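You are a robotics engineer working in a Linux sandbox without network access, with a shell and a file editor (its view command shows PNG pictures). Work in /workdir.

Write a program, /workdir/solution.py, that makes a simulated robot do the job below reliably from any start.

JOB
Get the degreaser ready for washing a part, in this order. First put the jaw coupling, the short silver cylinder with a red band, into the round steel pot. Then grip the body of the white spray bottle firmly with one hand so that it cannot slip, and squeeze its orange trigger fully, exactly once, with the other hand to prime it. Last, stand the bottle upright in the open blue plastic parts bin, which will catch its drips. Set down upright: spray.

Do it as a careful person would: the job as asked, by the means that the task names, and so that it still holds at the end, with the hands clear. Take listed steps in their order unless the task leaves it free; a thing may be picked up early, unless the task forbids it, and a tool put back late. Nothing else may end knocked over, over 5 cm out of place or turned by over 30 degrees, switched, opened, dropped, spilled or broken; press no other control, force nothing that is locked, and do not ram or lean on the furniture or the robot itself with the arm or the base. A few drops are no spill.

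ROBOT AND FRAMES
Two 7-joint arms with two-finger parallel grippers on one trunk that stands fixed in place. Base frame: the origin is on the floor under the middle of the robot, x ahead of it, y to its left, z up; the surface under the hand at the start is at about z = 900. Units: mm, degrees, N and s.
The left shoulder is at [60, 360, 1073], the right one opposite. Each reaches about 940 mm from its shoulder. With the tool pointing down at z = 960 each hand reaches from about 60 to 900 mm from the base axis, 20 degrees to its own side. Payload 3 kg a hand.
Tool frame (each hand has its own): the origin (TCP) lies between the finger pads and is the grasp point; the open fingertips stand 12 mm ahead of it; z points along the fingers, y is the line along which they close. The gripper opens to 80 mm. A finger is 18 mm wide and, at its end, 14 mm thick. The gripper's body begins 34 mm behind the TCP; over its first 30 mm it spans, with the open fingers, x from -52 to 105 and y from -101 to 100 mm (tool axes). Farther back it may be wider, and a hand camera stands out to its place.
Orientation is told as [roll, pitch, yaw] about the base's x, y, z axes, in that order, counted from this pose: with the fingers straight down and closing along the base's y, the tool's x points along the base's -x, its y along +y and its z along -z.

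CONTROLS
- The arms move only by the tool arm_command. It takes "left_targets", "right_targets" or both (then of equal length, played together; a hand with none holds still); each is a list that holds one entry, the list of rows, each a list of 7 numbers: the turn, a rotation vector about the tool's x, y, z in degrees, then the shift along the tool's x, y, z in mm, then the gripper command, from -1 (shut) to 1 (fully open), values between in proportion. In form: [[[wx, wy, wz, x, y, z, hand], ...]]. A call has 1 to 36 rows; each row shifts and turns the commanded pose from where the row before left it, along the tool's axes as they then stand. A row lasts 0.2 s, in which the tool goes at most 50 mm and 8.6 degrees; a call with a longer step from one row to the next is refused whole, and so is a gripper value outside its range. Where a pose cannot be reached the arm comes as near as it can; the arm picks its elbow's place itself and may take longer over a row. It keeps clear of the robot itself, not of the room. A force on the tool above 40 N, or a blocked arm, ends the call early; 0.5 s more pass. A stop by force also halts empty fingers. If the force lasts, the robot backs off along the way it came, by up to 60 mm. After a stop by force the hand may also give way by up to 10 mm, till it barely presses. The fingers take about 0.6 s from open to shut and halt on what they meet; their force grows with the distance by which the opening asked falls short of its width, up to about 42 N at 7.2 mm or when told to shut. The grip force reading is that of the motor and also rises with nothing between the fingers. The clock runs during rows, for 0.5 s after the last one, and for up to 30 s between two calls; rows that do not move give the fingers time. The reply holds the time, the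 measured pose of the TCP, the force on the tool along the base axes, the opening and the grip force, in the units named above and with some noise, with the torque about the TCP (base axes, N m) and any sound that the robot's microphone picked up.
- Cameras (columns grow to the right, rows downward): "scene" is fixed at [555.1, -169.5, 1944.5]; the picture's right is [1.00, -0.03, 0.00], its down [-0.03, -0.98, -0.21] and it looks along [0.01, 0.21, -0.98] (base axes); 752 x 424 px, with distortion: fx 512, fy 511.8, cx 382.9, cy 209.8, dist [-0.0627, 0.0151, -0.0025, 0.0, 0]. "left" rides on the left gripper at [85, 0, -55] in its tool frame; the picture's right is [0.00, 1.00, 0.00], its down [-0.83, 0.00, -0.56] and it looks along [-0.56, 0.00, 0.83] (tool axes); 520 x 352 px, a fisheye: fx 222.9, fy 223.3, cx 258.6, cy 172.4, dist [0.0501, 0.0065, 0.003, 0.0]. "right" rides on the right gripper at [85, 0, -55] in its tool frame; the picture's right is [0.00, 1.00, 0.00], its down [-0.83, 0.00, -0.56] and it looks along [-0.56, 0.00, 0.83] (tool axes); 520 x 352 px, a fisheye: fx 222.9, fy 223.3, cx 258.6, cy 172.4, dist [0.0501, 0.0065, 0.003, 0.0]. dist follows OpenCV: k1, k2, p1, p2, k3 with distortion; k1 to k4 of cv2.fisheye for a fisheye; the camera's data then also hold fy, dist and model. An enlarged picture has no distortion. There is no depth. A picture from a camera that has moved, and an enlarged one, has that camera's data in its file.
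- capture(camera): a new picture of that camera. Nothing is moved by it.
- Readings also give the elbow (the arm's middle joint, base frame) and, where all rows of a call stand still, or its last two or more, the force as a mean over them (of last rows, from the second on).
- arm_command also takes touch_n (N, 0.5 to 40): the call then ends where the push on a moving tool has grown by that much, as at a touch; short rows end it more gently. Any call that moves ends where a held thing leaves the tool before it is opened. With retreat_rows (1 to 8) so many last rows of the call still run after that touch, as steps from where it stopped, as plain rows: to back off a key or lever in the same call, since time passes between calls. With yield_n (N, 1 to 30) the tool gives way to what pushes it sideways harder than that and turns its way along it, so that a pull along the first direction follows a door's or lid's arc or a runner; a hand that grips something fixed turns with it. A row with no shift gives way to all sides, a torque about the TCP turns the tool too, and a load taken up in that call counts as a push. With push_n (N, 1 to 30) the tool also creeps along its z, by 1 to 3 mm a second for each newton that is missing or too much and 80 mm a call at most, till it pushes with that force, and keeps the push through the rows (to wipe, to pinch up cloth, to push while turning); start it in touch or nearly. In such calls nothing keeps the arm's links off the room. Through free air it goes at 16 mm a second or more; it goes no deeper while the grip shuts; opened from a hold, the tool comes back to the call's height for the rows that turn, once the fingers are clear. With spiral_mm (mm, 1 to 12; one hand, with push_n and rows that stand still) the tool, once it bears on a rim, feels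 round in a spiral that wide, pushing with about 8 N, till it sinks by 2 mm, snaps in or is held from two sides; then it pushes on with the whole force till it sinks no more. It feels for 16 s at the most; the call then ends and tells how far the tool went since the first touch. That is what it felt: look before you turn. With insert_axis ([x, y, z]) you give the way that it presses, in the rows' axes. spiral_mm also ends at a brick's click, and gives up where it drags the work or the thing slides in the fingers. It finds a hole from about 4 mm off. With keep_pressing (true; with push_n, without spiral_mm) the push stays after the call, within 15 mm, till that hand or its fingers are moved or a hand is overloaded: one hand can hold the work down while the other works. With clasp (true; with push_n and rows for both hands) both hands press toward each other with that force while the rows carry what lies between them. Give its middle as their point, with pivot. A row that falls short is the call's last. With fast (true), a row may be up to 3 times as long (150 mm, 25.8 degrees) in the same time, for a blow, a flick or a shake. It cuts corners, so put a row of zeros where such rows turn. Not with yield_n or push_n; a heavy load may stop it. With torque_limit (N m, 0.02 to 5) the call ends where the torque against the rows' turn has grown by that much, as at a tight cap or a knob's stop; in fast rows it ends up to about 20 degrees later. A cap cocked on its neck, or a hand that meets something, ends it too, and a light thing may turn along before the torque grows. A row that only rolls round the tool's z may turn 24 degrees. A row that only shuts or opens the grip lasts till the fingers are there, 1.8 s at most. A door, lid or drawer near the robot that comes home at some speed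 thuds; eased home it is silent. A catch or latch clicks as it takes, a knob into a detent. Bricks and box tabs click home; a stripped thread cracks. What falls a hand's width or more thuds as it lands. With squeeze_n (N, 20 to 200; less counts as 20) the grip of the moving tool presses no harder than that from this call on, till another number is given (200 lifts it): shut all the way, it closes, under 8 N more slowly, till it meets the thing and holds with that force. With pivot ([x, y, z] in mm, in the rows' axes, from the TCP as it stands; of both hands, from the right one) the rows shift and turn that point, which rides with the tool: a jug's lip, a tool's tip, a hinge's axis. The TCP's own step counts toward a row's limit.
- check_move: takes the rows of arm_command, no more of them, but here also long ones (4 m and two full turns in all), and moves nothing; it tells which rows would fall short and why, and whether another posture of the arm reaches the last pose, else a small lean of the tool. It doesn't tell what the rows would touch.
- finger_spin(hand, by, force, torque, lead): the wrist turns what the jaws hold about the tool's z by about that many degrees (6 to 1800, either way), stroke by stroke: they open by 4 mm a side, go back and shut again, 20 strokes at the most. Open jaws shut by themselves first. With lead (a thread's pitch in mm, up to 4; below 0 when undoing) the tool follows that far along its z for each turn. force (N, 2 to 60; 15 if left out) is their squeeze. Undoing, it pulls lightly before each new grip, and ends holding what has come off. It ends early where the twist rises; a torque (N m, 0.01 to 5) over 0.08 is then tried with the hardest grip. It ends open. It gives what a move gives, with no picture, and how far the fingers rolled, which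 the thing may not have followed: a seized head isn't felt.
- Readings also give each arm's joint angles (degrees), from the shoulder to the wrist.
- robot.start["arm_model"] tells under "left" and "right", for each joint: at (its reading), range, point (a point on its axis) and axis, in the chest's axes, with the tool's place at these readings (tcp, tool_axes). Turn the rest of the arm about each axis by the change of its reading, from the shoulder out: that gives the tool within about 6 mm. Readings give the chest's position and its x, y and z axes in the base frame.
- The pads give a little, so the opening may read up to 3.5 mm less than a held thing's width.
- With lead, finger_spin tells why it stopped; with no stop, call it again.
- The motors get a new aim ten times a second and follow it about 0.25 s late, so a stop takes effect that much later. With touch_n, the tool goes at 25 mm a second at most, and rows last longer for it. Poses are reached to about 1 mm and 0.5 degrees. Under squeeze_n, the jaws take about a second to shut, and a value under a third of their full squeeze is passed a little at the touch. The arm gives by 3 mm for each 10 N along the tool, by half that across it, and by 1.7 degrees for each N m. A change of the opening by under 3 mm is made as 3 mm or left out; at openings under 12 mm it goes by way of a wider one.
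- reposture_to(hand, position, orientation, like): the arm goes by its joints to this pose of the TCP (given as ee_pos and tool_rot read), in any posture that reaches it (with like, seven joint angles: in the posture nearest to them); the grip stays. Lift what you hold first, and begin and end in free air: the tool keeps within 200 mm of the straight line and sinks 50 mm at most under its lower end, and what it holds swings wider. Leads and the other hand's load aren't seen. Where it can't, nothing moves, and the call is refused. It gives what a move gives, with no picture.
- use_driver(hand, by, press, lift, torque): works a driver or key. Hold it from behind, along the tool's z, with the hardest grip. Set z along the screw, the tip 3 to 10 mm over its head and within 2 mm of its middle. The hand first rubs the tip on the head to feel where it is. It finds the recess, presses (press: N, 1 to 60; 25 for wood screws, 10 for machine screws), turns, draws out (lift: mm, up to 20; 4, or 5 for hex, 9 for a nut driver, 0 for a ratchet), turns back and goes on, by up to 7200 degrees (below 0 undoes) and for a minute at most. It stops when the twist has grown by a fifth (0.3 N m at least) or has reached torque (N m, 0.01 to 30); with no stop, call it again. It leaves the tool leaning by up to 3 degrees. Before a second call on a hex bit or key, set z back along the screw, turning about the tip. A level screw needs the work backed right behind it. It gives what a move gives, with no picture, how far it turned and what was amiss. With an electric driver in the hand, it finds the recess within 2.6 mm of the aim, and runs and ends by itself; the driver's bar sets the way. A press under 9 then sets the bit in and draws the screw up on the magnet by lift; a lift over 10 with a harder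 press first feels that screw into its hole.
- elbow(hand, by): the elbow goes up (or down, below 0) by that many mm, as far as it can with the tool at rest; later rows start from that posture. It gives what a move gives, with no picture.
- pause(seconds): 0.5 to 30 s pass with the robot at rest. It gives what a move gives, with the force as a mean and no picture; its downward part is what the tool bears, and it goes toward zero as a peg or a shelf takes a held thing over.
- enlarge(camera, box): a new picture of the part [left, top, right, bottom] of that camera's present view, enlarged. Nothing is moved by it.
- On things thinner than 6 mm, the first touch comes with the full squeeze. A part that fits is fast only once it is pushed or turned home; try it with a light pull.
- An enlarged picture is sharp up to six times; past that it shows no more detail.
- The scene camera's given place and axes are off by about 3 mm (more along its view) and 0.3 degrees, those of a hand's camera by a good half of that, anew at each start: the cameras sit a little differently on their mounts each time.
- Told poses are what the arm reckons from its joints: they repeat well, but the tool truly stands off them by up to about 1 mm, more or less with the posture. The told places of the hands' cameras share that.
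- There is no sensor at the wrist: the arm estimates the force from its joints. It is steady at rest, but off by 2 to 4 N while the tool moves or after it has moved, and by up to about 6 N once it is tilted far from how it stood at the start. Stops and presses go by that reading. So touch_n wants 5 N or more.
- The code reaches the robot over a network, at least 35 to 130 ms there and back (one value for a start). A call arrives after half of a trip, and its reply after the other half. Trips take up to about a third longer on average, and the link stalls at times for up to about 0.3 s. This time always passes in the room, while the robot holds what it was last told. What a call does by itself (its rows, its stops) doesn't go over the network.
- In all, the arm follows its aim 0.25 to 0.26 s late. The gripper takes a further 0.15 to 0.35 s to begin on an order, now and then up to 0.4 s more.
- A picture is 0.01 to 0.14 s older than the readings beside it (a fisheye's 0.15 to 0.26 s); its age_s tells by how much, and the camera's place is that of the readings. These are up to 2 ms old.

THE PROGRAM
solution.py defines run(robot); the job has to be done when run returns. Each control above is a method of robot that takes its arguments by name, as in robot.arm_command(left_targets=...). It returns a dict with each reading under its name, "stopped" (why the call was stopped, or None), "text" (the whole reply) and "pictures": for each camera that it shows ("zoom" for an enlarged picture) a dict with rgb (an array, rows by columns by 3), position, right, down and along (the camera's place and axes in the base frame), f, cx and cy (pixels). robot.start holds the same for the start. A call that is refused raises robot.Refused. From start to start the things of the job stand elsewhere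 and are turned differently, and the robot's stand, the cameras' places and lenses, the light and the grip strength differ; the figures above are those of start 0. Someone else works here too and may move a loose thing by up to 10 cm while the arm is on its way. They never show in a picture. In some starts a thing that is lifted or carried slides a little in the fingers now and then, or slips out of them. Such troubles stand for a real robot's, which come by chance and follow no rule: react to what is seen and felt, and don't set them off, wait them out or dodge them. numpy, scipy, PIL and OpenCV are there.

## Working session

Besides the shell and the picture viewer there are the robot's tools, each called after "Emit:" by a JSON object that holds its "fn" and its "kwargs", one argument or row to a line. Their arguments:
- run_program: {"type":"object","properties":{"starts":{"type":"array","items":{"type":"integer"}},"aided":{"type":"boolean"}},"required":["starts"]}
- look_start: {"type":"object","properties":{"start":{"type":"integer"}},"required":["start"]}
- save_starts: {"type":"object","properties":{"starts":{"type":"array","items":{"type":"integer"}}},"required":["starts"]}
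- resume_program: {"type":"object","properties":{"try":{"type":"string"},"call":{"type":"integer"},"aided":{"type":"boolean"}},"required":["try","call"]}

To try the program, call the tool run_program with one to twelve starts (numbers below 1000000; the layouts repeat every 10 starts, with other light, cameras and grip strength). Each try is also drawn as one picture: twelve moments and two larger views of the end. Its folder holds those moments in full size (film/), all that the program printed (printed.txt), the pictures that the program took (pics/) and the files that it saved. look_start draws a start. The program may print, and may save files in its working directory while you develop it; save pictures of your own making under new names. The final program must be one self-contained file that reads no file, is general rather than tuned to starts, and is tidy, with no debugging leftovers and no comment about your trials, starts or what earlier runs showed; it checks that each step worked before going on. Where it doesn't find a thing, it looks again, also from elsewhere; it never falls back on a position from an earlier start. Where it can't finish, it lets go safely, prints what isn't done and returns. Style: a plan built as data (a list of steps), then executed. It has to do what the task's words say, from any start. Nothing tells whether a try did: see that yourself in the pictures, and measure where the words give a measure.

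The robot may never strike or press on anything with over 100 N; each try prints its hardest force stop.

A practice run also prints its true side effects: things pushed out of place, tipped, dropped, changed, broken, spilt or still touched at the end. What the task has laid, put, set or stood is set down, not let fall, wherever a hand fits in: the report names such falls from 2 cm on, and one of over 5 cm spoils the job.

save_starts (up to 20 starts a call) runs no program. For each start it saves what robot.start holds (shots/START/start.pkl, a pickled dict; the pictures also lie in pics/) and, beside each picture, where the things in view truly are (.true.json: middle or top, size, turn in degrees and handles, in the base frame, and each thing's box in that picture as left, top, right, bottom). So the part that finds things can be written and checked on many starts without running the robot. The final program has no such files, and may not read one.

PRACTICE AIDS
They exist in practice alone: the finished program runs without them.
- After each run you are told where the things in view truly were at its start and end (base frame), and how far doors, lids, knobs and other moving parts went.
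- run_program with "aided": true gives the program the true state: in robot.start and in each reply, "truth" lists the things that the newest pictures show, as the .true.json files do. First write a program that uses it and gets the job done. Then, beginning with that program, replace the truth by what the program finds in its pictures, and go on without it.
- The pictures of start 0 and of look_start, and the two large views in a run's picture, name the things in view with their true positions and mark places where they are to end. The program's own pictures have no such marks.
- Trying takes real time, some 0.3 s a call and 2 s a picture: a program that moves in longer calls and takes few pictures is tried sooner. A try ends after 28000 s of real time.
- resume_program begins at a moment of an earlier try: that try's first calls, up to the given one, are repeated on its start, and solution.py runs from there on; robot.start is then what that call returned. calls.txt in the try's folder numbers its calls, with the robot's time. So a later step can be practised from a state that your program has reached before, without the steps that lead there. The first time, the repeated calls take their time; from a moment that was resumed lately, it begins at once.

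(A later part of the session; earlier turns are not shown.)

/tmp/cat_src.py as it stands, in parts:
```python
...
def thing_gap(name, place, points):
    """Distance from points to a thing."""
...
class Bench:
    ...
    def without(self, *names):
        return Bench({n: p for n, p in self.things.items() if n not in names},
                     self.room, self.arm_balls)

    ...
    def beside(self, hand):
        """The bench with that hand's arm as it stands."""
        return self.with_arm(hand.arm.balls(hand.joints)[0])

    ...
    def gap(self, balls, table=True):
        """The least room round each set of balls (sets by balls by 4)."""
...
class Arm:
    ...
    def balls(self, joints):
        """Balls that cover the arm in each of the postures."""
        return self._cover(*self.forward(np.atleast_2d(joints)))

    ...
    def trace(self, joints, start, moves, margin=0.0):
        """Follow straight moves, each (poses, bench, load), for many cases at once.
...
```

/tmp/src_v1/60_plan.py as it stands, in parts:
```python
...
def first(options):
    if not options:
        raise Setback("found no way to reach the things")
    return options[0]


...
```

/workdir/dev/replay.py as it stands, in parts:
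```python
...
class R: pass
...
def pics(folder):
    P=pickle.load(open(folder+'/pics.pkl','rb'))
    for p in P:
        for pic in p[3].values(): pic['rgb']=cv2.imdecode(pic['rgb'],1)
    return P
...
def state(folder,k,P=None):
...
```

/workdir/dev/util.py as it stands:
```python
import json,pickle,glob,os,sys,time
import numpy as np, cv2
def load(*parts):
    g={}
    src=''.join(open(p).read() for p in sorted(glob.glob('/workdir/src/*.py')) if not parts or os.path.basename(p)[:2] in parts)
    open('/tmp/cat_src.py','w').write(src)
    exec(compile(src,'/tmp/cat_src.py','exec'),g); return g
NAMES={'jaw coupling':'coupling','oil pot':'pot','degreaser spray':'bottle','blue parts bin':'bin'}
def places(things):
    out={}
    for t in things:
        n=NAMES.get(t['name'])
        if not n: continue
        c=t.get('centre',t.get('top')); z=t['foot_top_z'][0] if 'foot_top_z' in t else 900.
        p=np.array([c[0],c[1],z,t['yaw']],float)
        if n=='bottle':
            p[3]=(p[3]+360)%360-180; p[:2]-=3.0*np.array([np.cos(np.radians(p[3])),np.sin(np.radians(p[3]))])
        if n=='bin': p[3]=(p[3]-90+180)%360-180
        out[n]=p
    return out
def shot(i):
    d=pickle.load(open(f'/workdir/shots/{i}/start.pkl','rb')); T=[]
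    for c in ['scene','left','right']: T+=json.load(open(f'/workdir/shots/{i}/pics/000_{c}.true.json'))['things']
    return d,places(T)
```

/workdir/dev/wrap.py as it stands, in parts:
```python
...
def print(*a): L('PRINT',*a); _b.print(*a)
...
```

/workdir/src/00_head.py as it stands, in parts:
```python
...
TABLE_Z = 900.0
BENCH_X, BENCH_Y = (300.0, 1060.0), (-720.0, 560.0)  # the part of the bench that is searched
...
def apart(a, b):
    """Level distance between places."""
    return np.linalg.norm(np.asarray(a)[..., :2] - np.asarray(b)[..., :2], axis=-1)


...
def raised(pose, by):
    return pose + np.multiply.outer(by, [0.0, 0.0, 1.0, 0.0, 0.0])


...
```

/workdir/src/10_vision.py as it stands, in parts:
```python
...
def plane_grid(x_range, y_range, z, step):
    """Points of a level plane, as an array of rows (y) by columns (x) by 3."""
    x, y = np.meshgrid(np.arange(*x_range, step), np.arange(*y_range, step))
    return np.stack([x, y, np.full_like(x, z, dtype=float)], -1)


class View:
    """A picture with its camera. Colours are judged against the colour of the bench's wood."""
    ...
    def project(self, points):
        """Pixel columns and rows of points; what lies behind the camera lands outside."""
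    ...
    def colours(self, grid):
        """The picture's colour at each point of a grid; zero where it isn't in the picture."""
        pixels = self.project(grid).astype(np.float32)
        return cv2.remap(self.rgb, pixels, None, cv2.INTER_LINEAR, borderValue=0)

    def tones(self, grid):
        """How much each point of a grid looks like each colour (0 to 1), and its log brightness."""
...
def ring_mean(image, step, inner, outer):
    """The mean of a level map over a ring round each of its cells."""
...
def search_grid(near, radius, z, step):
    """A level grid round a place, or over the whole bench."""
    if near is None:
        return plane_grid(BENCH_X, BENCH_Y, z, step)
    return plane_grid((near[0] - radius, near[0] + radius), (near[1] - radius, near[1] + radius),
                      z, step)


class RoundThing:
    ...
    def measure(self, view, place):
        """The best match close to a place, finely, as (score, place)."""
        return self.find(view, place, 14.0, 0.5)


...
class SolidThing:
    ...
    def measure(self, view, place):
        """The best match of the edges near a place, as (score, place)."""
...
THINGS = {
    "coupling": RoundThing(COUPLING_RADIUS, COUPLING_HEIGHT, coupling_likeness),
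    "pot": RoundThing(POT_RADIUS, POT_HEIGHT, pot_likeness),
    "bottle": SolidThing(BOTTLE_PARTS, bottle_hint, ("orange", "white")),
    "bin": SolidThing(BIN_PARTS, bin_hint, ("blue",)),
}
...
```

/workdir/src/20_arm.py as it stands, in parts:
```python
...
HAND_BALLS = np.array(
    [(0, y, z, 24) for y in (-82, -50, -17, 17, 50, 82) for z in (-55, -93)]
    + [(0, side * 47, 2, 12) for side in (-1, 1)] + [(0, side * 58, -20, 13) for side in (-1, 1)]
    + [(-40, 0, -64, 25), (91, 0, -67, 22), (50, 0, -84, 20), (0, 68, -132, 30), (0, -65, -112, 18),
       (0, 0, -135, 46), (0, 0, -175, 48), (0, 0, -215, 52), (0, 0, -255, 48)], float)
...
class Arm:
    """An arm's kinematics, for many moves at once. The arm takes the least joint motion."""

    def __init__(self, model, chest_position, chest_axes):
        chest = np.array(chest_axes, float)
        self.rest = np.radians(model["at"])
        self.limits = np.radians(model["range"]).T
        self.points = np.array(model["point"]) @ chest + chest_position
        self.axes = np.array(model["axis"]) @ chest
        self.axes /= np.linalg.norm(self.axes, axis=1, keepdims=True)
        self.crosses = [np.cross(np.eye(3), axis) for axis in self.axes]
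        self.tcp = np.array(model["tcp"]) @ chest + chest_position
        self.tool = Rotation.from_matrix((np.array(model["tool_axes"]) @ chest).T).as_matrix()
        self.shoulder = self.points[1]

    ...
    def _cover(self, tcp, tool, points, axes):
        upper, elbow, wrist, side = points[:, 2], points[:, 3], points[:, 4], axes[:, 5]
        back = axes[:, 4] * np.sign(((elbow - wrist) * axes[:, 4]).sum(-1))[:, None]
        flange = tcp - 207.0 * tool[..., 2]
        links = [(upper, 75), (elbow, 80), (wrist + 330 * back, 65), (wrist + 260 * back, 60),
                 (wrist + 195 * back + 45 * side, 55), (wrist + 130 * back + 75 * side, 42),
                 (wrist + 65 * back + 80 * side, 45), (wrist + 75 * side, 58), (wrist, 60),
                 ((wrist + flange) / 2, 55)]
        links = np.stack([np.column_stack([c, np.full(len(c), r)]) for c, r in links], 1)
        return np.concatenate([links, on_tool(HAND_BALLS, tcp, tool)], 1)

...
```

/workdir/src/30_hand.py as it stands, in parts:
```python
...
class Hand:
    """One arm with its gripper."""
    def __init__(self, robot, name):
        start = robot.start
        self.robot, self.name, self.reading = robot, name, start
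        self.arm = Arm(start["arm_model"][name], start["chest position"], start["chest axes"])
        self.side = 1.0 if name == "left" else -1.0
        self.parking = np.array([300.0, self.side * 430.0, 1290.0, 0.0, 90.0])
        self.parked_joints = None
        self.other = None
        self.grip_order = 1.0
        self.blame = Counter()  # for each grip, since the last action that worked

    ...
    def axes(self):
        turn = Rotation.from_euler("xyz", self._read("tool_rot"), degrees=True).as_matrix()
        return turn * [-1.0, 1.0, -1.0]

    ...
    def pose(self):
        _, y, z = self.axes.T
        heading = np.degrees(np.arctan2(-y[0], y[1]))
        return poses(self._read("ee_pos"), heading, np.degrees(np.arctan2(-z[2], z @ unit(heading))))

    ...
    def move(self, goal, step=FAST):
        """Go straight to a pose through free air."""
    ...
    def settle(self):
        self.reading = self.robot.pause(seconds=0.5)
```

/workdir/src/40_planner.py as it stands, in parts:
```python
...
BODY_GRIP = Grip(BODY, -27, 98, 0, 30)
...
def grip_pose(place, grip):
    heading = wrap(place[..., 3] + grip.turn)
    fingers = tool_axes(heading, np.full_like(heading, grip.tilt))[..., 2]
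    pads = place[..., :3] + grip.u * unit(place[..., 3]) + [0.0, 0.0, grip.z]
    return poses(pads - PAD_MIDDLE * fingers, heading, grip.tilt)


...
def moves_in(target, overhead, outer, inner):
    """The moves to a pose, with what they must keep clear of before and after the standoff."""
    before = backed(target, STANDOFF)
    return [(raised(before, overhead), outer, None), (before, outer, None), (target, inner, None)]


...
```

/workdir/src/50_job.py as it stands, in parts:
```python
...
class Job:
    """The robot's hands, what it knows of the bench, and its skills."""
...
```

```bash
cd /workdir && sed -n '/PRIME/,/changes/p' runs/013_start26/log.txt | head -14 | cut -c1-260; cat > /tmp/a.py <<'EOF'
import sys; sys.path.insert(0,'dev')
from replay import *
ims=[]; th=THINGS['coupling']
P=pics('runs/013_start28')
for c in (16,19,145,194):
    p=[p for p in P if p[0]==c][0]; v=View(p[3]['left']); T=p[4]['coupling']*[1,1,1,0]
    grid=search_grid(T,40,956.,.5); t=v.tones(grid)
    print(c,th.measure(v,T),v.wood,[ring_mean(t[k],.5,10,23)[80,80] for k in('white','grey')],[ring_mean(t['light'],.5,a,b)[80,80].round(2) for a,b in((3,7.5),(8.5,12),(21,24.5),(25.5,29))],v.colours(grid)[80,110])
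    ims.append(v.picture['rgb'])
cv2.imwrite('/tmp/m.png',np.vstack([np.hstack(ims[:2]),np.hstack(ims[2:])])[...,::-1])
EOF
python /tmp/a.py
```

```text
[ 68   104] PRIME left body turn 0 tilt 30 over 150 | right trigger turn 90 tilt 15 over 150
[ 69   114] move left [591.0, 112.0, 1204.0, 4.0, 30.0] off 0.6 dq 1.0 w 79.9
[ 70   117] move left [591.0, 112.0, 1054.0, 4.0, 30.0] off 0.7 dq 2.0 w 79.9
[ 72   118] track left bottle True [720.0, 119.0, 900.0, -0.0] err [0.9, -2.9, 0.0, -3.0] tilt 0 tcp z 1055.1
[ 75   121] track left bottle True [720.0, 120.0, 900.0, 1.0] err [0.7, -1.7, 0.0, -2.3] tilt 0 tcp z 1036.3
[ 78   124] track left bottle True [719.0, 120.0, 900.0, 1.0] err [0.3, -1.7, 0.0, -1.5] tilt 0 tcp z 1022.2
[ 81   126] track left bottle True [719.0, 120.0, 900.0, 1.0] err [0.3, -1.7, 0.0, -2.0] tilt 0 tcp z 1009.2
[ 82   128] STOP stopped in row 5 (left hand): the arm was blocked; the commanded pose is now the measured one
[ 82   128] feel left left 13.3 z 1006.2 w 79.9 [-1.2, -3.2, 1.3]
[ 82   128] PRINT Setback: touched something on the way to the bottle's body
[ 83   131] move left [583.0, 117.0, 1061.0, 1.0, 30.0] off 0.8 dq 1.0 w 79.9
[ 87   132] changes False [('pot', 'err [-2.3, -3.4, 0.0, 0.0] tilt 0'), ('bottle', 'err [0.3, -1.7, 0.0, -2.0] tilt 0'), ('bin', 'err [-2.1, -6.8, 0.0, 0.6] tilt 0')]
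[ 96   144] PRIME left body turn 0 tilt 30 over 150 | right trigger turn 90 tilt 15 over 150
[ 97   155] move left [591.0, 112.0, 1204.0, 4.0, 30.0] off 1.2 dq 1.0 w 79.9
16 (0.4935760200023651, array([649.6, 131.6, 900. ,   0. ])) [144.9707  112.92676  88.27637] [np.float32(0.65739197), np.float32(0.6644078)] [np.float32(-1.06), np.float32(-0.23), np.float32(-0.03), np.float32(-0.29)] [114.5625  101.63281  91.35156]
19 (0.08345502614974976, array([653.6, 129.1, 900. ,   0. ])) [140.0664  111.37988  92.05957] [np.float32(0.09186366), np.float32(0.1555003)] [np.float32(-1.28), np.float32(-0.75), np.float32(-0.34), np.float32(-0.46)] [95.006836 84.006836 75.85742 ]
145 (0.20835243165493011, array([570.6,  28.1, 900. ,   0. ])) [139.91016 110.66455  88.22168] [np.float32(0.33031648), np.float32(0.43549517)] [np.float32(-1.19), np.float32(-0.53), np.float32(-0.09), np.float32(-0.23)] [124.69629 112.66504 101.6875 ]
194 (0.6917635798454285, array([577.1,  22.1, 900. ,   0. ])) [154.9707  114.66113  79.5    ] [np.float32(0.92511284), np.float32(0.99511665)] [np.float32(-0.73), np.float32(-0.48), np.float32(-0.08), np.float32(-0.23)] [131.02344  116.546875 105.125   ]
```

View /tmp/m.png

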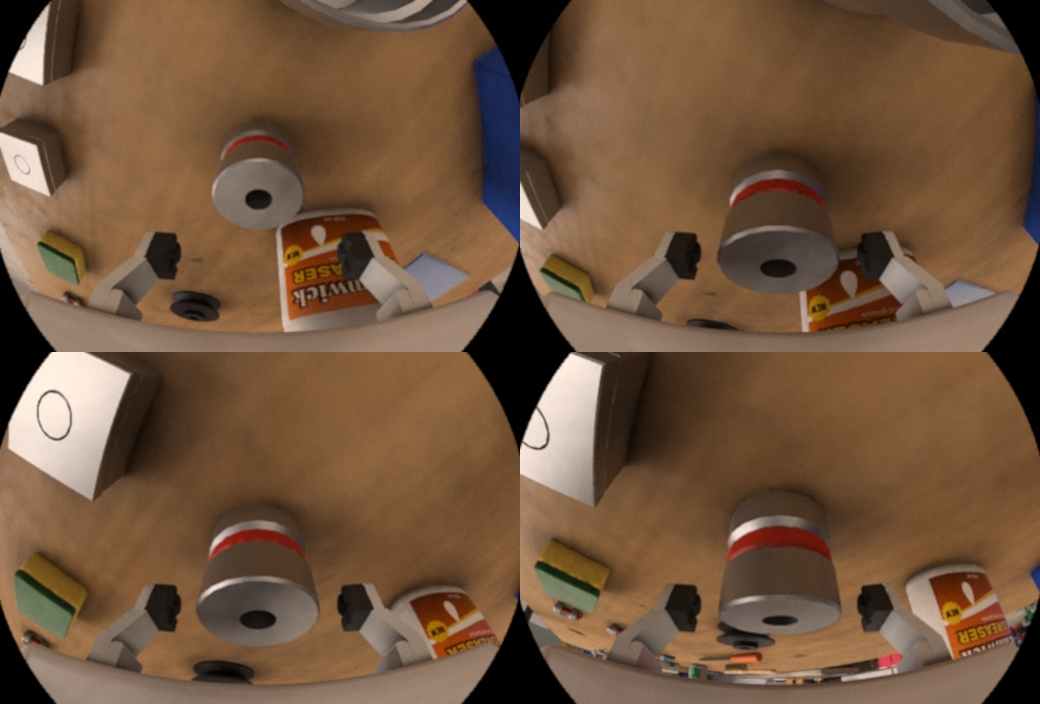

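```bash
cd /workdir && cat > dev/tracks.py <<'EOF'
import sys; sys.path.insert(0,'dev')
from replay import *
import glob
def tracks(pattern,names=('coupling','pot','bottle')):
    for f in sorted(glob.glob(pattern)):
        P=pics(f); byc={p[0]:p for p in P}; first={}
        for p in P:
            for c,pic in p[3].items(): first.setdefault(c,pic)
        for l in open(f+'/log.txt'):
            m=re.match(r'\[\s*(\d+)\s+\d+\] track (\w+) (\w+) (\w+) (\[.*?\]) err (\[.*?\]).* z (\S+)',l)
            if m and m[3] in names:
                p=byc[int(m[1])]; T=p[4][m[3]].copy()
                if m[3]!='bottle': T[3]=0
                if np.hypot(*ast.literal_eval(m[6])[:2])>25: continue
                yield dict(run=f[5:],call=int(m[1]),cam=m[2],name=m[3],pic=p[3][m[2]],first=first[m[2]],T=T,z=float(m[7]))
EOF
cat > /tmp/a.py <<'EOF'
import sys; sys.path.insert(0,'dev')
from tracks import *
def woodB(v):
    grid=plane_grid(BENCH_X,BENCH_Y,TABLE_Z,10.0); rgb=v.colours(grid).reshape(-1,3)
    ray=(grid-v.position).reshape(-1,3); d=np.linalg.norm(ray,axis=1); w=1/d**3
    red,green,blue=rgb.T
    woody=((red>1.05*green)&(red<1.5*green)&(green>1.12*blue)&(green<1.7*blue)&(red>45))
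    rgb,w=rgb[woody],w[woody]
    return np.array([c[o][np.searchsorted(np.cumsum(w[o]),w.sum()/2)] for c in rgb.T for o in [np.argsort(c)]])
res={}
for t in tracks('runs/01[13]_*',('coupling','pot')):
    v=View(t['pic']); refs={'A':v.wood,'B':woodB(v),'C':View(t['first']).wood}
    key=t['name']+('_inpot' if t['name']=='coupling' and t['T'][2]>903 else '')
    for k,w in refs.items():
        v.wood=w; s,p=THINGS[t['name']].measure(v,t['T']); res.setdefault((key,k),[]).append((s,apart(p,t['T']),t['run'],t['call']))
for k,r in sorted(res.items()):
    r.sort(); print(k,len(r),'scores',[round(x[0],2) for x in r[:8]],'median',round(r[len(r)//2][0],2),'err',np.percentile([x[1] for x in r],[50,90,100]).round(1),r[0][2:])
EOF
python /tmp/a.py
```

```text
('coupling', 'A') 119 scores [0.07, 0.07, 0.07, 0.08, 0.21, 0.23, 0.34, 0.36] median 0.86 err [2.  4.2 9.2] ('013_start28', 67)
('coupling', 'B') 119 scores [0.38, 0.38, 0.39, 0.39, 0.4, 0.43, 0.47, 0.5] median 0.86 err [2.1 4.4 9.6] ('011_start5', 20)
('coupling', 'C') 119 scores [0.29, 0.32, 0.33, 0.35, 0.36, 0.4, 0.44, 0.47] median 0.86 err [2.1 4.3 9.6] ('013_start27', 60)
('coupling_inpot', 'A') 24 scores [0.94, 0.95, 0.95, 0.95, 0.96, 0.96, 0.96, 0.96] median 0.97 err [2.  2.6 4.1] ('013_start28', 242)
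('coupling_inpot', 'B') 24 scores [0.94, 0.95, 0.95, 0.95, 0.96, 0.96, 0.96, 0.96] median 0.97 err [2.  2.6 4.1] ('013_start28', 242)
('coupling_inpot', 'C') 24 scores [0.94, 0.95, 0.95, 0.95, 0.96, 0.96, 0.96, 0.96] median 0.97 err [2.  2.6 4.1] ('013_start28', 242)
('pot', 'A') 72 scores [0.37, 0.4, 0.41, 0.43, 0.43, 0.44, 0.44, 0.45] median 0.52 err [1.7 3.4 3.9] ('011_start7', 71)
('pot', 'B') 72 scores [0.37, 0.41, 0.41, 0.43, 0.43, 0.44, 0.44, 0.44] median 0.53 err [1.7 3.4 3.9] ('011_start7', 71)
('pot', 'C') 72 scores [0.38, 0.41, 0.42, 0.44, 0.44, 0.45, 0.45, 0.45] median 0.53 err [1.7 3.4 3.9] ('011_start7', 71)
```

```bash
cd /workdir && cat > /tmp/a.py <<'EOF'
import sys; sys.path.insert(0,'dev')
from replay import *
P=pics('runs/013_start26'); last=None
for p in P:
    b=p[4]['bin'].round(1).tolist()
    if b!=last: print(p[0],p[1],b); last=b
job,views,T=state('runs/013_start26',2,P)
h=job.hands[0]; tgt=grip_pose(T['bottle'],BODY_GRIP); b=job.bench.beside(h.other)
j,c=h.arm.trace(h.joints,h.pose,moves_in(tgt,150,b,b.without('bottle')))
print(np.degrees(j).round(),c); B=h.arm.balls(j)[0]
for i,x in enumerate(B[:10]): print(i,x.round(),[round(float(thing_gap(n,p,x[:3])-x[3])) for n,p in job.bench.things.items()],round(float(b.gap(x[None,None])[0])))
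print([round(float(b.gap(x[None,None])[0])) for x in B[10:]])
EOF
python /tmp/a.py; grep -E "move left|feel left" runs/013_start26/log.txt | cut -c1-120; sed -n 78,84p runs/013_start26/calls.txt; ls runs/013_start26/film
```

```text
6 capture [502.0, 312.0, 900.0, 102.0]
85 capture [503.0, 314.0, 900.0, 102.0]
112 capture [504.0, 317.0, 900.0, 102.0]
148 capture [504.0, 318.0, 900.0, 102.0]
[[-94. -49. 107. 127. -20. -20.  69.]] [6.08572291]
0 [  75.  124. 1282.   75.] [444, 536, 409] 262
1 [ 155.  113. 1264.   80.] [366, 449, 334] 239
2 [ 246.   76. 1265.   65.] [311, 377, 300] 255
3 [ 298.  101. 1225.   60.] [262, 322, 238] 222
4 [ 366.  141. 1224.   55.] [248, 259, 201] 201
5 [ 428.  175. 1211.   42.] [247, 213, 182] 182
6 [ 478.  200. 1178.   45.] [224, 164, 143] 143
7 [ 524.  221. 1137.   58.] [195, 119, 89] 89
8 [ 491.  192. 1076.   60.] [138, 132, 27] 27
9 [ 500.  152. 1090.   55.] [116, 122, 57] 57
[40, 64, 15, 45, -1, 35, 0, 35, 18, 47, 40, 40, 4, 8, 16, 21, -5, 32, 51, 54, 75, 54, 90, 97, 114]
[  1     1] move left [454.0, 258.0, 1290.0, 0.0, 90.0] off 0.9 dq 0.0 w 79.9
[  2     4] move left [300.0, 430.0, 1290.0, 0.0, 90.0] off 1.2 dq 0.0 w 79.9
[ 69   114] move left [591.0, 112.0, 1204.0, 4.0, 30.0] off 0.6 dq 1.0 w 79.9
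[ 70   117] move left [591.0, 112.0, 1054.0, 4.0, 30.0] off 0.7 dq 2.0 w 79.9
[ 82   128] feel left left 13.3 z 1006.2 w 79.9 [-1.2, -3.2, 1.3]
[ 83   131] move left [583.0, 117.0, 1061.0, 1.0, 30.0] off 0.8 dq 1.0 w 79.9
[ 88   139] move left [524.0, 171.0, 1120.0, 4.0, 51.0] off 0.8 dq 6.0 w 79.9
[ 89   142] move left [317.0, 394.0, 1290.0, 5.0, 89.0] off 1.4 dq 0.0 w 79.9
[ 97   155] move left [591.0, 112.0, 1204.0, 4.0, 30.0] off 1.2 dq 1.0 w 79.9
[ 98   158] move left [591.0, 112.0, 1054.0, 4.0, 30.0] off 0.7 dq 2.0 w 79.9
[110   170] feel left left 1.3 z 1000.1 w 79.9 [-1.2, 0.1, -0.7]
[138   214] move left [593.0, 114.0, 1055.0, 2.0, 30.0] off 0.5 dq 1.0 w 79.9
[139   216] move left [533.0, 169.0, 1115.0, 5.0, 52.0] off 0.3 dq 5.0 w 79.9
[140   219] move left [319.0, 394.0, 1289.0, 5.0, 89.0] off 2.1 dq 1.0 w 79.9
[154   244] move left [674.0, 215.0, 1275.0, -65.0, 18.0] off 1.9 dq 1.0 w 57.7
[155   247] move left [674.0, 215.0, 1118.0, -65.0, 18.0] off 1.5 dq 0.0 w 57.7
[167   259] feel left left 0.5 z 1083.5 w 57.7 [0.9, -0.2, -1.0]
[173   270] move left [718.0, 123.0, 1211.0, -66.0, 18.0] off 1.1 dq 1.0 w 30.3
[176   275] move left [505.0, 316.0, 1211.0, -112.0, 18.0] off 0.9 dq 1.0 w 30.3
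[182   288] feel left left 7.5 z 1094.4 w 30.3 [2.4, -0.7, -4.0]
[184   292] move left [544.0, 413.0, 1128.0, -112.0, 18.0] off 0.4 dq 1.0 w 41.4
[187   297] move left [444.0, 483.0, 1209.0, -76.0, 48.0] off 0.6 dq 3.0 w 41.4
[188   300] move left [366.0, 447.0, 1321.0, -37.0, 88.0] off 0.9 dq 1.0 w 41.4
[189   302] move left [300.0, 430.0, 1290.0, 0.0, 90.0] off 0.7 dq 0.0 w 41.4
78 123.8 s capture
79 125.2 s arm_command
80 126.3 s pause
81 126.5 s capture
82 128.2 s arm_command
83 131.4 s arm_command
84 132.5 s pause
00_0s.png
01_20s.png
02_38s.png
03_57s.png
04_87s.png
05_104s.png
06_133s.png
07_155s.png
08_194s.png
09_231s.png
10_275s.png
11_310s.png
```

View /workdir/runs/013_start26/film.png

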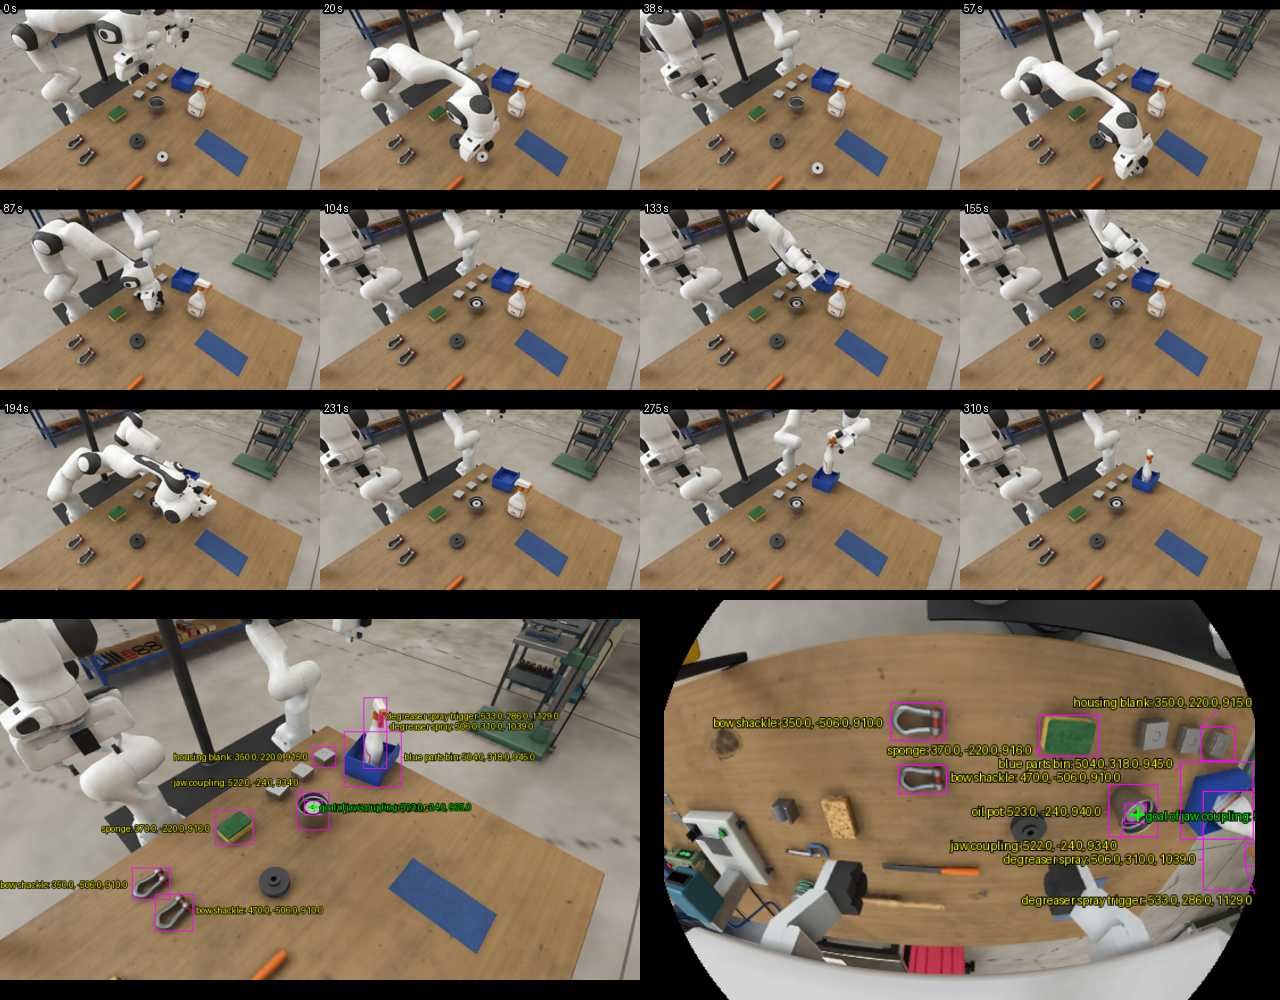

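```bash
cd /workdir && cat src/00_head.py src/10_vision.py src/20_arm.py src/30_hand.py > solution.py; cat >> solution.py <<'EOF'

def run(robot):
    import pickle
    d=pickle.load(open('/workdir/shots/6/start.pkl','rb')) if False else None
    print({k:v for k,v in robot.start.items() if k not in('pictures','text','truth','arm_model')})
    r=robot.pause(seconds=0.5); print(r['text'])
    robot.enlarge(camera='scene',box=[280,20,480,220])
    # right hand to look from the robot's side
    def go(rows): return robot.arm_command(right_targets=[rows])
    go([[0,0,0,0,40,0,1]]*9)
    go([[0,0,0,0,0,25,1]]*6)
    r=go([[0,0,10,0,0,0,1]]*1+[[0,0,0,0,0,0,1]]*2)
    robot.capture(camera='right')
    robot.capture(camera='left')
EOF
```

```text
(no output)
```

Emit:
{"fn": "resume_program", "kwargs": {
  "try": "013_start26",
  "call": 82,
  "aided": true
}}

```text
start 26: the program ran to its end; ended at 135 s after 7 calls; force stops 0; side effects: none; picture: runs/014_start26/film.png
truly, at the start (base frame, mm): jaw coupling middle [773.0, -247.0, 928.0], turned -154.0 degrees; oil pot middle [523.0, -22.0, 940.0], turned 19.0 degrees; degreaser spray middle [722.0, 122.0, 1035.0], turned -177.0 degrees; degreaser spray trigger middle [758.0, 124.0, 1125.0], turned to -0.0 degrees (shut 0.0, open 20.0); blue parts bin top [502.0, 312.0, 904.0], turned -168.0 degrees; blue parts bin middle [502.0, 312.0, 945.0], turned -168.0 degrees; housing blank middle [350.0, 220.0, 915.0], turned -93.0 degrees; belt pulley middle [600.0, -261.0, 915.0], turned -93.0 degrees; housing blank middle [350.0, 100.0, 915.0], turned -86.0 degrees; sponge middle [370.0, -220.0, 916.0]; housing blank middle [350.0, -20.0, 915.0], turned -79.0 degrees
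truly, at the end (base frame, mm): jaw coupling middle [522.0, -24.0, 934.0], turned -150.0 degrees; oil pot middle [523.0, -24.0, 940.0], turned 21.0 degrees; degreaser spray middle [722.0, 122.0, 1035.0], turned -177.0 degrees; degreaser spray trigger middle [758.0, 124.0, 1125.0], turned to -0.0 degrees (shut 0.0, open 20.0); housing blank middle [350.0, -20.0, 915.0], turned -79.0 degrees; blue parts bin middle [503.0, 314.0, 945.0], turned -168.0 degrees; sponge middle [370.0, -220.0, 916.0]; housing blank middle [350.0, 100.0, 915.0], turned -86.0 degrees; shop rag middle [970.0, 6.0, 901.0], its own corners [[839.0, 66.0, 901.0], [839.0, 63.0, 903.0], [1099.0, 62.0, 903.0], [1100.0, 64.0, 901.0]], 52% lying open; housing blank middle [350.0, 220.0, 915.0], turned -93.0 degrees; belt pulley middle [600.0, -261.0, 915.0], turned -93.0 degrees
truly, parts that move: degreaser spray trigger turns from 0 (shut) to 20 (open) degrees: -0 at the start, -0 to -0 on the way, -0 at the end
{'stopped': 'stopped in row 5 (left hand): the arm was blocked; the commanded pose is now the measured one', 'time_s': 128.2, 'left_ee_pos': [678.4, 119.2, 1006.0], 'left_tool_rot': [-0.4, -60.0, 1.8], 'left_force': [-1.2, -3.2, 1.3], 'left_wrist_torque': [0.05, -0.19, 0.53], 'left_grip_width': 79.9, 'left_grasp_force': 0.1, 'left_joint angles': [-91.9, -46.5, 106.3, 129.9, -18.1, -21.0, 65.3], 'left_elbow': [146.9, 117.9, 1274.1], 'right_ee_pos': [300.1, -429.6, 1290.1], 'right_tool_rot': [0.0, 0.1, -0.2], 'right_force': [0.4, -2.6, 1.8], 'right_wrist_torque': [0.18, 0.11, -0.1], 'right_grip_width': 41.8, 'right_grasp_force': 0.0, 'right_joint angles': [10.4, -53.7, -12.8, 128.6, -10.7, 104.2, 0.3], 'right_elbow': [-140.1, -416.0, 1325.1], "left joints allow a turn about the tool's z of":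 [330.0, -140.0], 'the left forearm leant on something, up to 10 N': '', 'chest position': [-0.0, -0.1, 1073.1], 'chest axes': [[1.0, 0.0, 0.0], [0.0, 1.0, 0.0], [0.0, 0.0, 1.0]], 'stops so far': 1, 'stopped in row 5 (left hand)': 'the arm was blocked; the commanded pose is now the measured one'}
time_s: 129.3
left_ee_pos: [678.4, 119.2, 1006.0]
left_tool_rot: [-0.4, -60.0, 1.8]
left_force: [-1.2, -3.0, 1.3]
left_mean force: [-1.29, -3.14, 1.34]
left_wrist_torque: [0.07, -0.18, 0.52]
left_grip_width: 79.9
left_grasp_force: 0.0
left_joint angles: [-91.9, -46.5, 106.2, 129.9, -18.1, -21.0, 65.3]
left_elbow: [146.9, 117.9, 1274.1]
right_ee_pos: [300.1, -429.6, 1290.1]
right_tool_rot: [0.0, 0.1, -0.2]
right_force: [0.4, -2.5, 1.8]
right_mean force: [0.4, -2.5, 1.74]
right_wrist_torque: [0.17, 0.11, -0.1]
right_grip_width: 41.8
right_grasp_force: 0.0
right_joint angles: [10.4, -53.7, -12.8, 128.6, -10.7, 104.2, 0.3]
right_elbow: [-140.1, -416.0, 1325.1]
chest position: [-0.0, -0.1, 1073.1]
chest axes: [[1.0, 0.0, 0.0], [0.0, 1.0, 0.0], [0.0, 0.0, 1.0]]
stops so far: 1
```

```bash
cd /workdir && ls runs/014_start26/pics; cat dev/t_balls.py | head -20; cat > /tmp/a.py <<'EOF'
import sys; sys.path.insert(0,'dev')
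from replay import *
import glob
d,_=shot(6); r=R(); r.start=d; job=Job(r); h=job.hands[0]
B=h.arm.balls(np.radians([-91.9, -46.5, 106.3, 129.9, -18.1, -21.0, 65.3]))[0]
print(B[:10].round())
ims=[]
for f in sorted(glob.glob('runs/014_start26/pics/*.png')):
    if 'zoom' not in f and 'right' not in f: continue
    j=json.load(open(f[:-4]+'.json')); j['rgb']=cv2.imread(f)[...,::-1].copy(); v=View(j); k=700/j['rgb'].shape[0]
    im=cv2.resize(j['rgb'],None,fx=k,fy=k)
    for i,b in enumerate(B[:10]):
        p=v.project(b[None,:3])[0]*k; rad=b[3]*j['f']/np.linalg.norm(b[:3]-v.position)*k
        cv2.circle(im,tuple(p.astype(int)),int(rad),(255,0,0),1); cv2.putText(im,str(i),tuple(p.astype(int)),0,.5,(255,0,0),1)
    ims.append(im)
cv2.imwrite('/tmp/m.png',np.hstack(ims[-2:])[...,::-1])
EOF
python /tmp/a.py
```

```text
103_zoom.json
103_zoom.png
108_right.json
108_right.png
109_left.json
109_left.png
import sys; sys.path.insert(0,'dev')
from util import *
g=load('00','10','20'); globals().update(g)
ims=[]
for i in (0,1,16,17):
    d,T=shot(i); v=View(d['pictures']['scene']); im=cv2.resize(d['pictures']['scene']['rgb'],None,fx=1.3,fy=1.3)
    for h in('left','right'):
        a=Arm(d['arm_model'][h],d['chest position'],d['chest axes'])
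        for b in a.balls(np.radians(d[h+'_joint angles'])):
            u=v.project(b[None,:3])[0]; u2=v.project(b[None,:3]+b[3]*v.axes[0])[0]
            if u[0]>-99: cv2.circle(im,tuple((u*1.3).astype(int)),int(1.3*np.linalg.norm(u2-u)),(255,0,0),1)
    ims.append(im)
cv2.imwrite('/tmp/v.png',np.vstack([np.hstack(ims[:2]),np.hstack(ims[2:])])[...,::-1])
ims=[]
for i in (0,1,7,8):
    d,T=shot(i); b=Bench.mapped(T,[View(p) for p in d['pictures'].values()]); ims.append(cv2.resize(np.clip(b.room*3,0,255).astype(np.uint8)[::-1],None,fx=3,fy=3,interpolation=0))
cv2.imwrite('/tmp/v2.png',np.hstack(ims))
[[  68.  131. 1290.   75.]
 [ 147.  118. 1274.   80.]
 [ 239.   82. 1274.   65.]
 [ 290.  106. 1232.   60.]
 [ 357.  147. 1229.   55.]
 [ 417.  182. 1213.   42.]
 [ 467.  207. 1178.   45.]
 [ 512.  227. 1136.   58.]
 [ 478.  194. 1077.   60.]
 [ 489.  155. 1093.   55.]]
```

View /tmp/m.png

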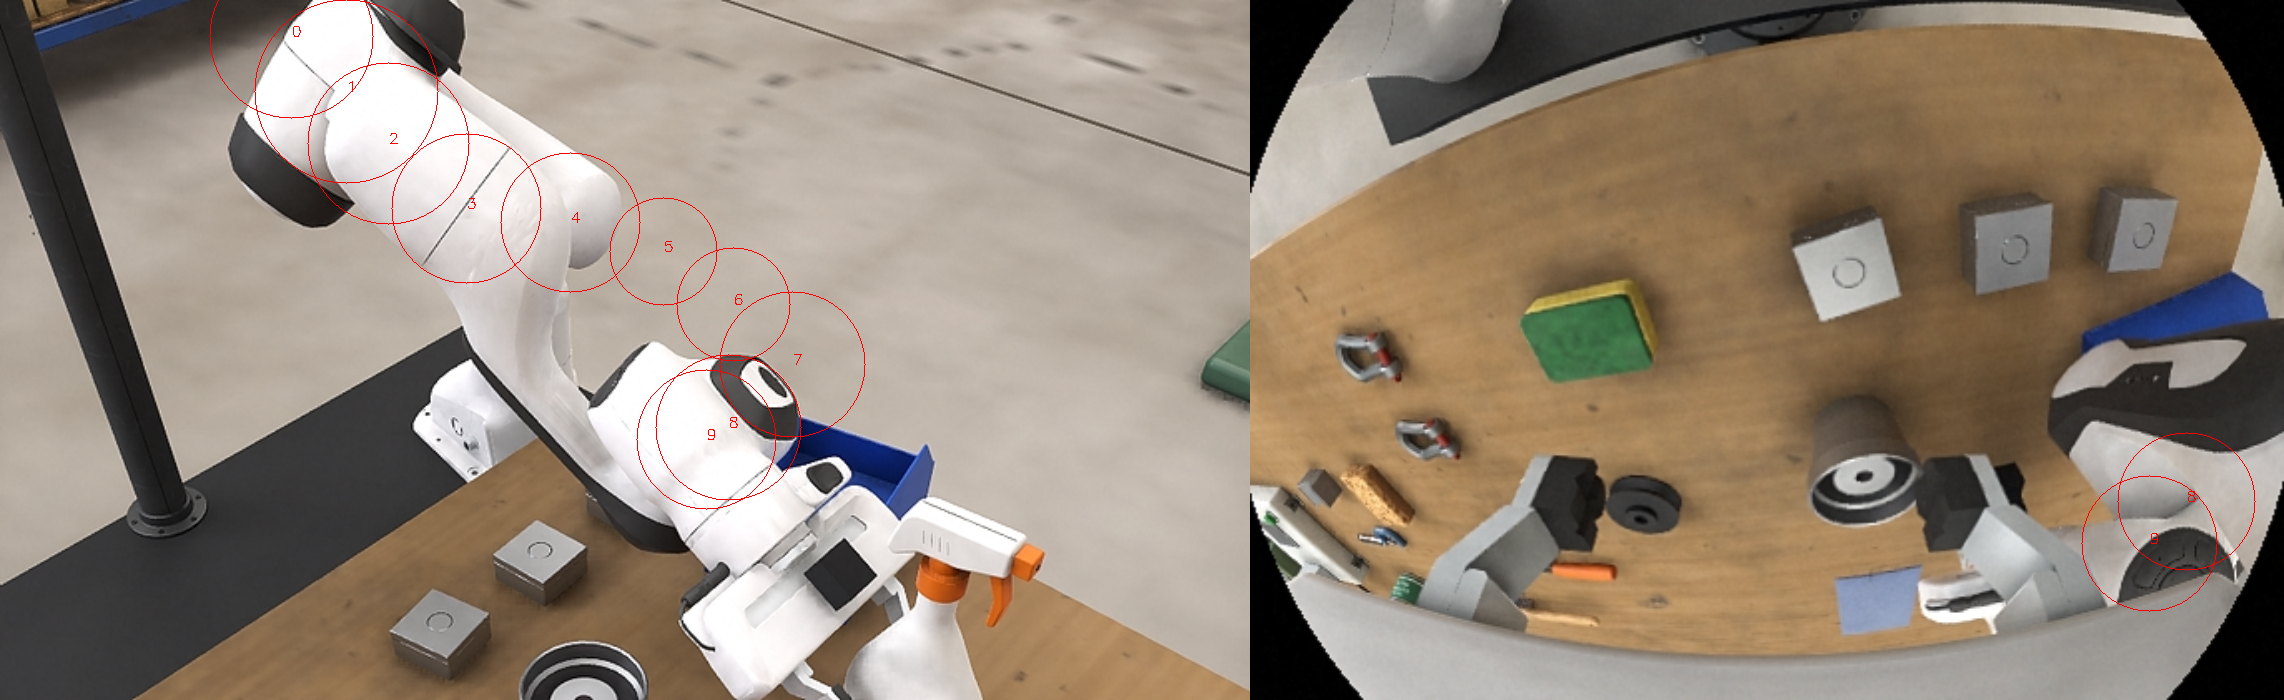

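```bash
cd /workdir && cat src/00_head.py src/10_vision.py src/20_arm.py src/30_hand.py > solution.py; cat >> solution.py <<'EOF'

def run(robot):
    import pickle
    hands=[Hand(robot,'left'),Hand(robot,'right')]; out=[]
    for h in hands:
        h.move(raised(h.pose,max(1290-h.pose[2],0))); h.move(h.parking)
    for h in hands:
        m=np.array([1,h.side,1,h.side,1])
        for p in ([640,60,1300,0,30],[680,100,1300,-70,15],[700,20,1260,40,15]):
            p=np.array(p,float)*m; p[1]-=100
            h.move(p); h.settle()
            z=robot.enlarge(camera='scene',box=[100,0,580,400])['pictures']['zoom']
            o=robot.capture(camera=h.other.name if h.other else ('left' if h.name=='right' else 'right'))['pictures']
            out.append((h.name,h.joints,z,list(o.values())[0]))
            h.move(h.parking)
    pickle.dump(out,open('arms.pkl','wb'))
EOF
```

```text
(no output)
```

Emit:
{"fn": "run_program", "kwargs": {
  "starts": [6],
  "aided": true
}}

```text
start 6: the program ran to its end; ended at 72 s after 34 calls; force stops 0; side effects: none; picture: runs/015_start6/film.png
truly, at the start (base frame, mm): jaw coupling middle [773.0, -247.0, 928.0], turned -154.0 degrees; oil pot middle [523.0, -22.0, 940.0], turned 19.0 degrees; degreaser spray middle [721.0, 122.0, 1035.0], turned -177.0 degrees; degreaser spray trigger middle [758.0, 124.0, 1125.0], turned to -0.0 degrees (shut 0.0, open 20.0); blue parts bin top [502.0, 312.0, 904.0], turned -168.0 degrees; blue parts bin middle [502.0, 312.0, 945.0], turned -168.0 degrees; sponge middle [370.0, -220.0, 916.0]; housing blank middle [350.0, -20.0, 915.0], turned -79.0 degrees; housing blank middle [350.0, 220.0, 915.0], turned -93.0 degrees; belt pulley middle [600.0, -261.0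, 915.0], turned -93.0 degrees; housing blank middle [350.0, 100.0, 915.0], turned -86.0 degrees
truly, at the end (base frame, mm): jaw coupling middle [773.0, -247.0, 928.0], turned -154.0 degrees; oil pot middle [523.0, -22.0, 940.0], turned 19.0 degrees; degreaser spray middle [721.0, 122.0, 1035.0], turned -177.0 degrees; degreaser spray trigger middle [758.0, 124.0, 1125.0], turned to -0.0 degrees (shut 0.0, open 20.0); blue parts bin top [502.0, 312.0, 904.0], turned -168.0 degrees; bow shackle middle [350.0, -506.0, 910.0], turned -93.0 degrees; bow shackle middle [470.0, -506.0, 910.0], turned -86.0 degrees; housing blank middle [350.0, 220.0, 915.0], turned -93.0 degrees; sponge middle [370.0, -220.0, 916.0]; blue parts bin middle [502.0, 312.0, 945.0], turned -168.0 degrees
truly, parts that move: degreaser spray trigger turns from 0 (shut) to 20 (open) degrees: -0 at the start, -0 to -0 on the way, -0 at the end
```

```bash
cd /workdir && python - <<'EOF'
s=open('src/20_arm.py').read()
s=s.replace('''    def __init__(self, model, chest_position, chest_axes):
        chest = np.array(chest_axes, float)
''','''    def __init__(self, model, chest_position, chest_axes, side):
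        chest, self.side = np.array(chest_axes, float), side
''')
old=s[s.index('        upper, elbow, wrist, side ='):s.index('        links = np.stack([np.col')]
new='''        upper, elbow, wrist = points[:, 2], points[:, 3], points[:, 4]
        back = axes[:, 4] * np.sign(((elbow - wrist) * axes[:, 4]).sum(-1))[:, None]
        bulge = -self.side * axes[:, 5]  # the two forearms curve out to opposite sides
        flange = tcp - 207.0 * tool[..., 2]
        links = [(upper, 75), (elbow + 55 * axes[:, 3], 65), (elbow - 55 * axes[:, 3], 65),
                 (wrist + 330 * back, 65), (wrist + 260 * back, 60),
                 (wrist + 195 * back + 45 * bulge, 55), (wrist + 130 * back + 75 * bulge, 42),
                 (wrist + 65 * back + 80 * bulge, 45), (wrist + 75 * bulge, 58), (wrist, 60),
                 ((wrist + flange) / 2, 55)]
'''
open('src/20_arm.py','w').write(s.replace(old,new))
s=open('src/30_hand.py').read()
s=s.replace('''        self.arm = Arm(start["arm_model"][name], start["chest position"], start["chest axes"])
        self.side = 1.0 if name == "left" else -1.0
''','''        self.side = 1.0 if name == "left" else -1.0
        self.arm = Arm(start["arm_model"][name], start["chest position"], start["chest axes"], self.side)
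''')
open('src/30_hand.py','w').write(s)
EOF
cat > dev/t_arms.py <<'EOF'
import sys; sys.path.insert(0,'dev')
from replay import *
d,_=shot(6); r=R(); r.start=d; job=Job(r); ims=[]
for name,j,z,o in pickle.load(open('runs/015_start6/arms.pkl','rb')):
    h=job.hands[name=='right']; B=h.arm.balls(j)[0]; v=View(z); k=520/z['rgb'].shape[0]; im=cv2.resize(z['rgb'],None,fx=k,fy=k)
    for i,b in enumerate(B):
        p=v.project(b[None,:3])[0]*k; rad=b[3]*z['f']/((b[:3]-v.position)@v.axes[2])*k
        cv2.circle(im,tuple(p.astype(int)),int(rad),(255,0,0) if i<len(B)-len(HAND_BALLS) else (0,0,255),1)
    ims.append(im); print(name,np.degrees(j).round())
cv2.imwrite('/tmp/m.png',np.vstack([np.hstack(ims[:3]),np.hstack(ims[3:])])[...,::-1])
EOF
python dev/t_arms.py
```

```text
left [-25.  13.  72.  96. -71.  50.  77.]
left [ 50.   8. -28.  97.  86.  48. -95.]
left [-100.  -59.  107.   54.  -17.   71.   79.]
right [ -5. -15.  21. 122. -39.  18.  50.]
right [103. -47. -76. 111.  24.  34. -75.]
right [-15.  18.  59.  97. -92.  82. 104.]
```

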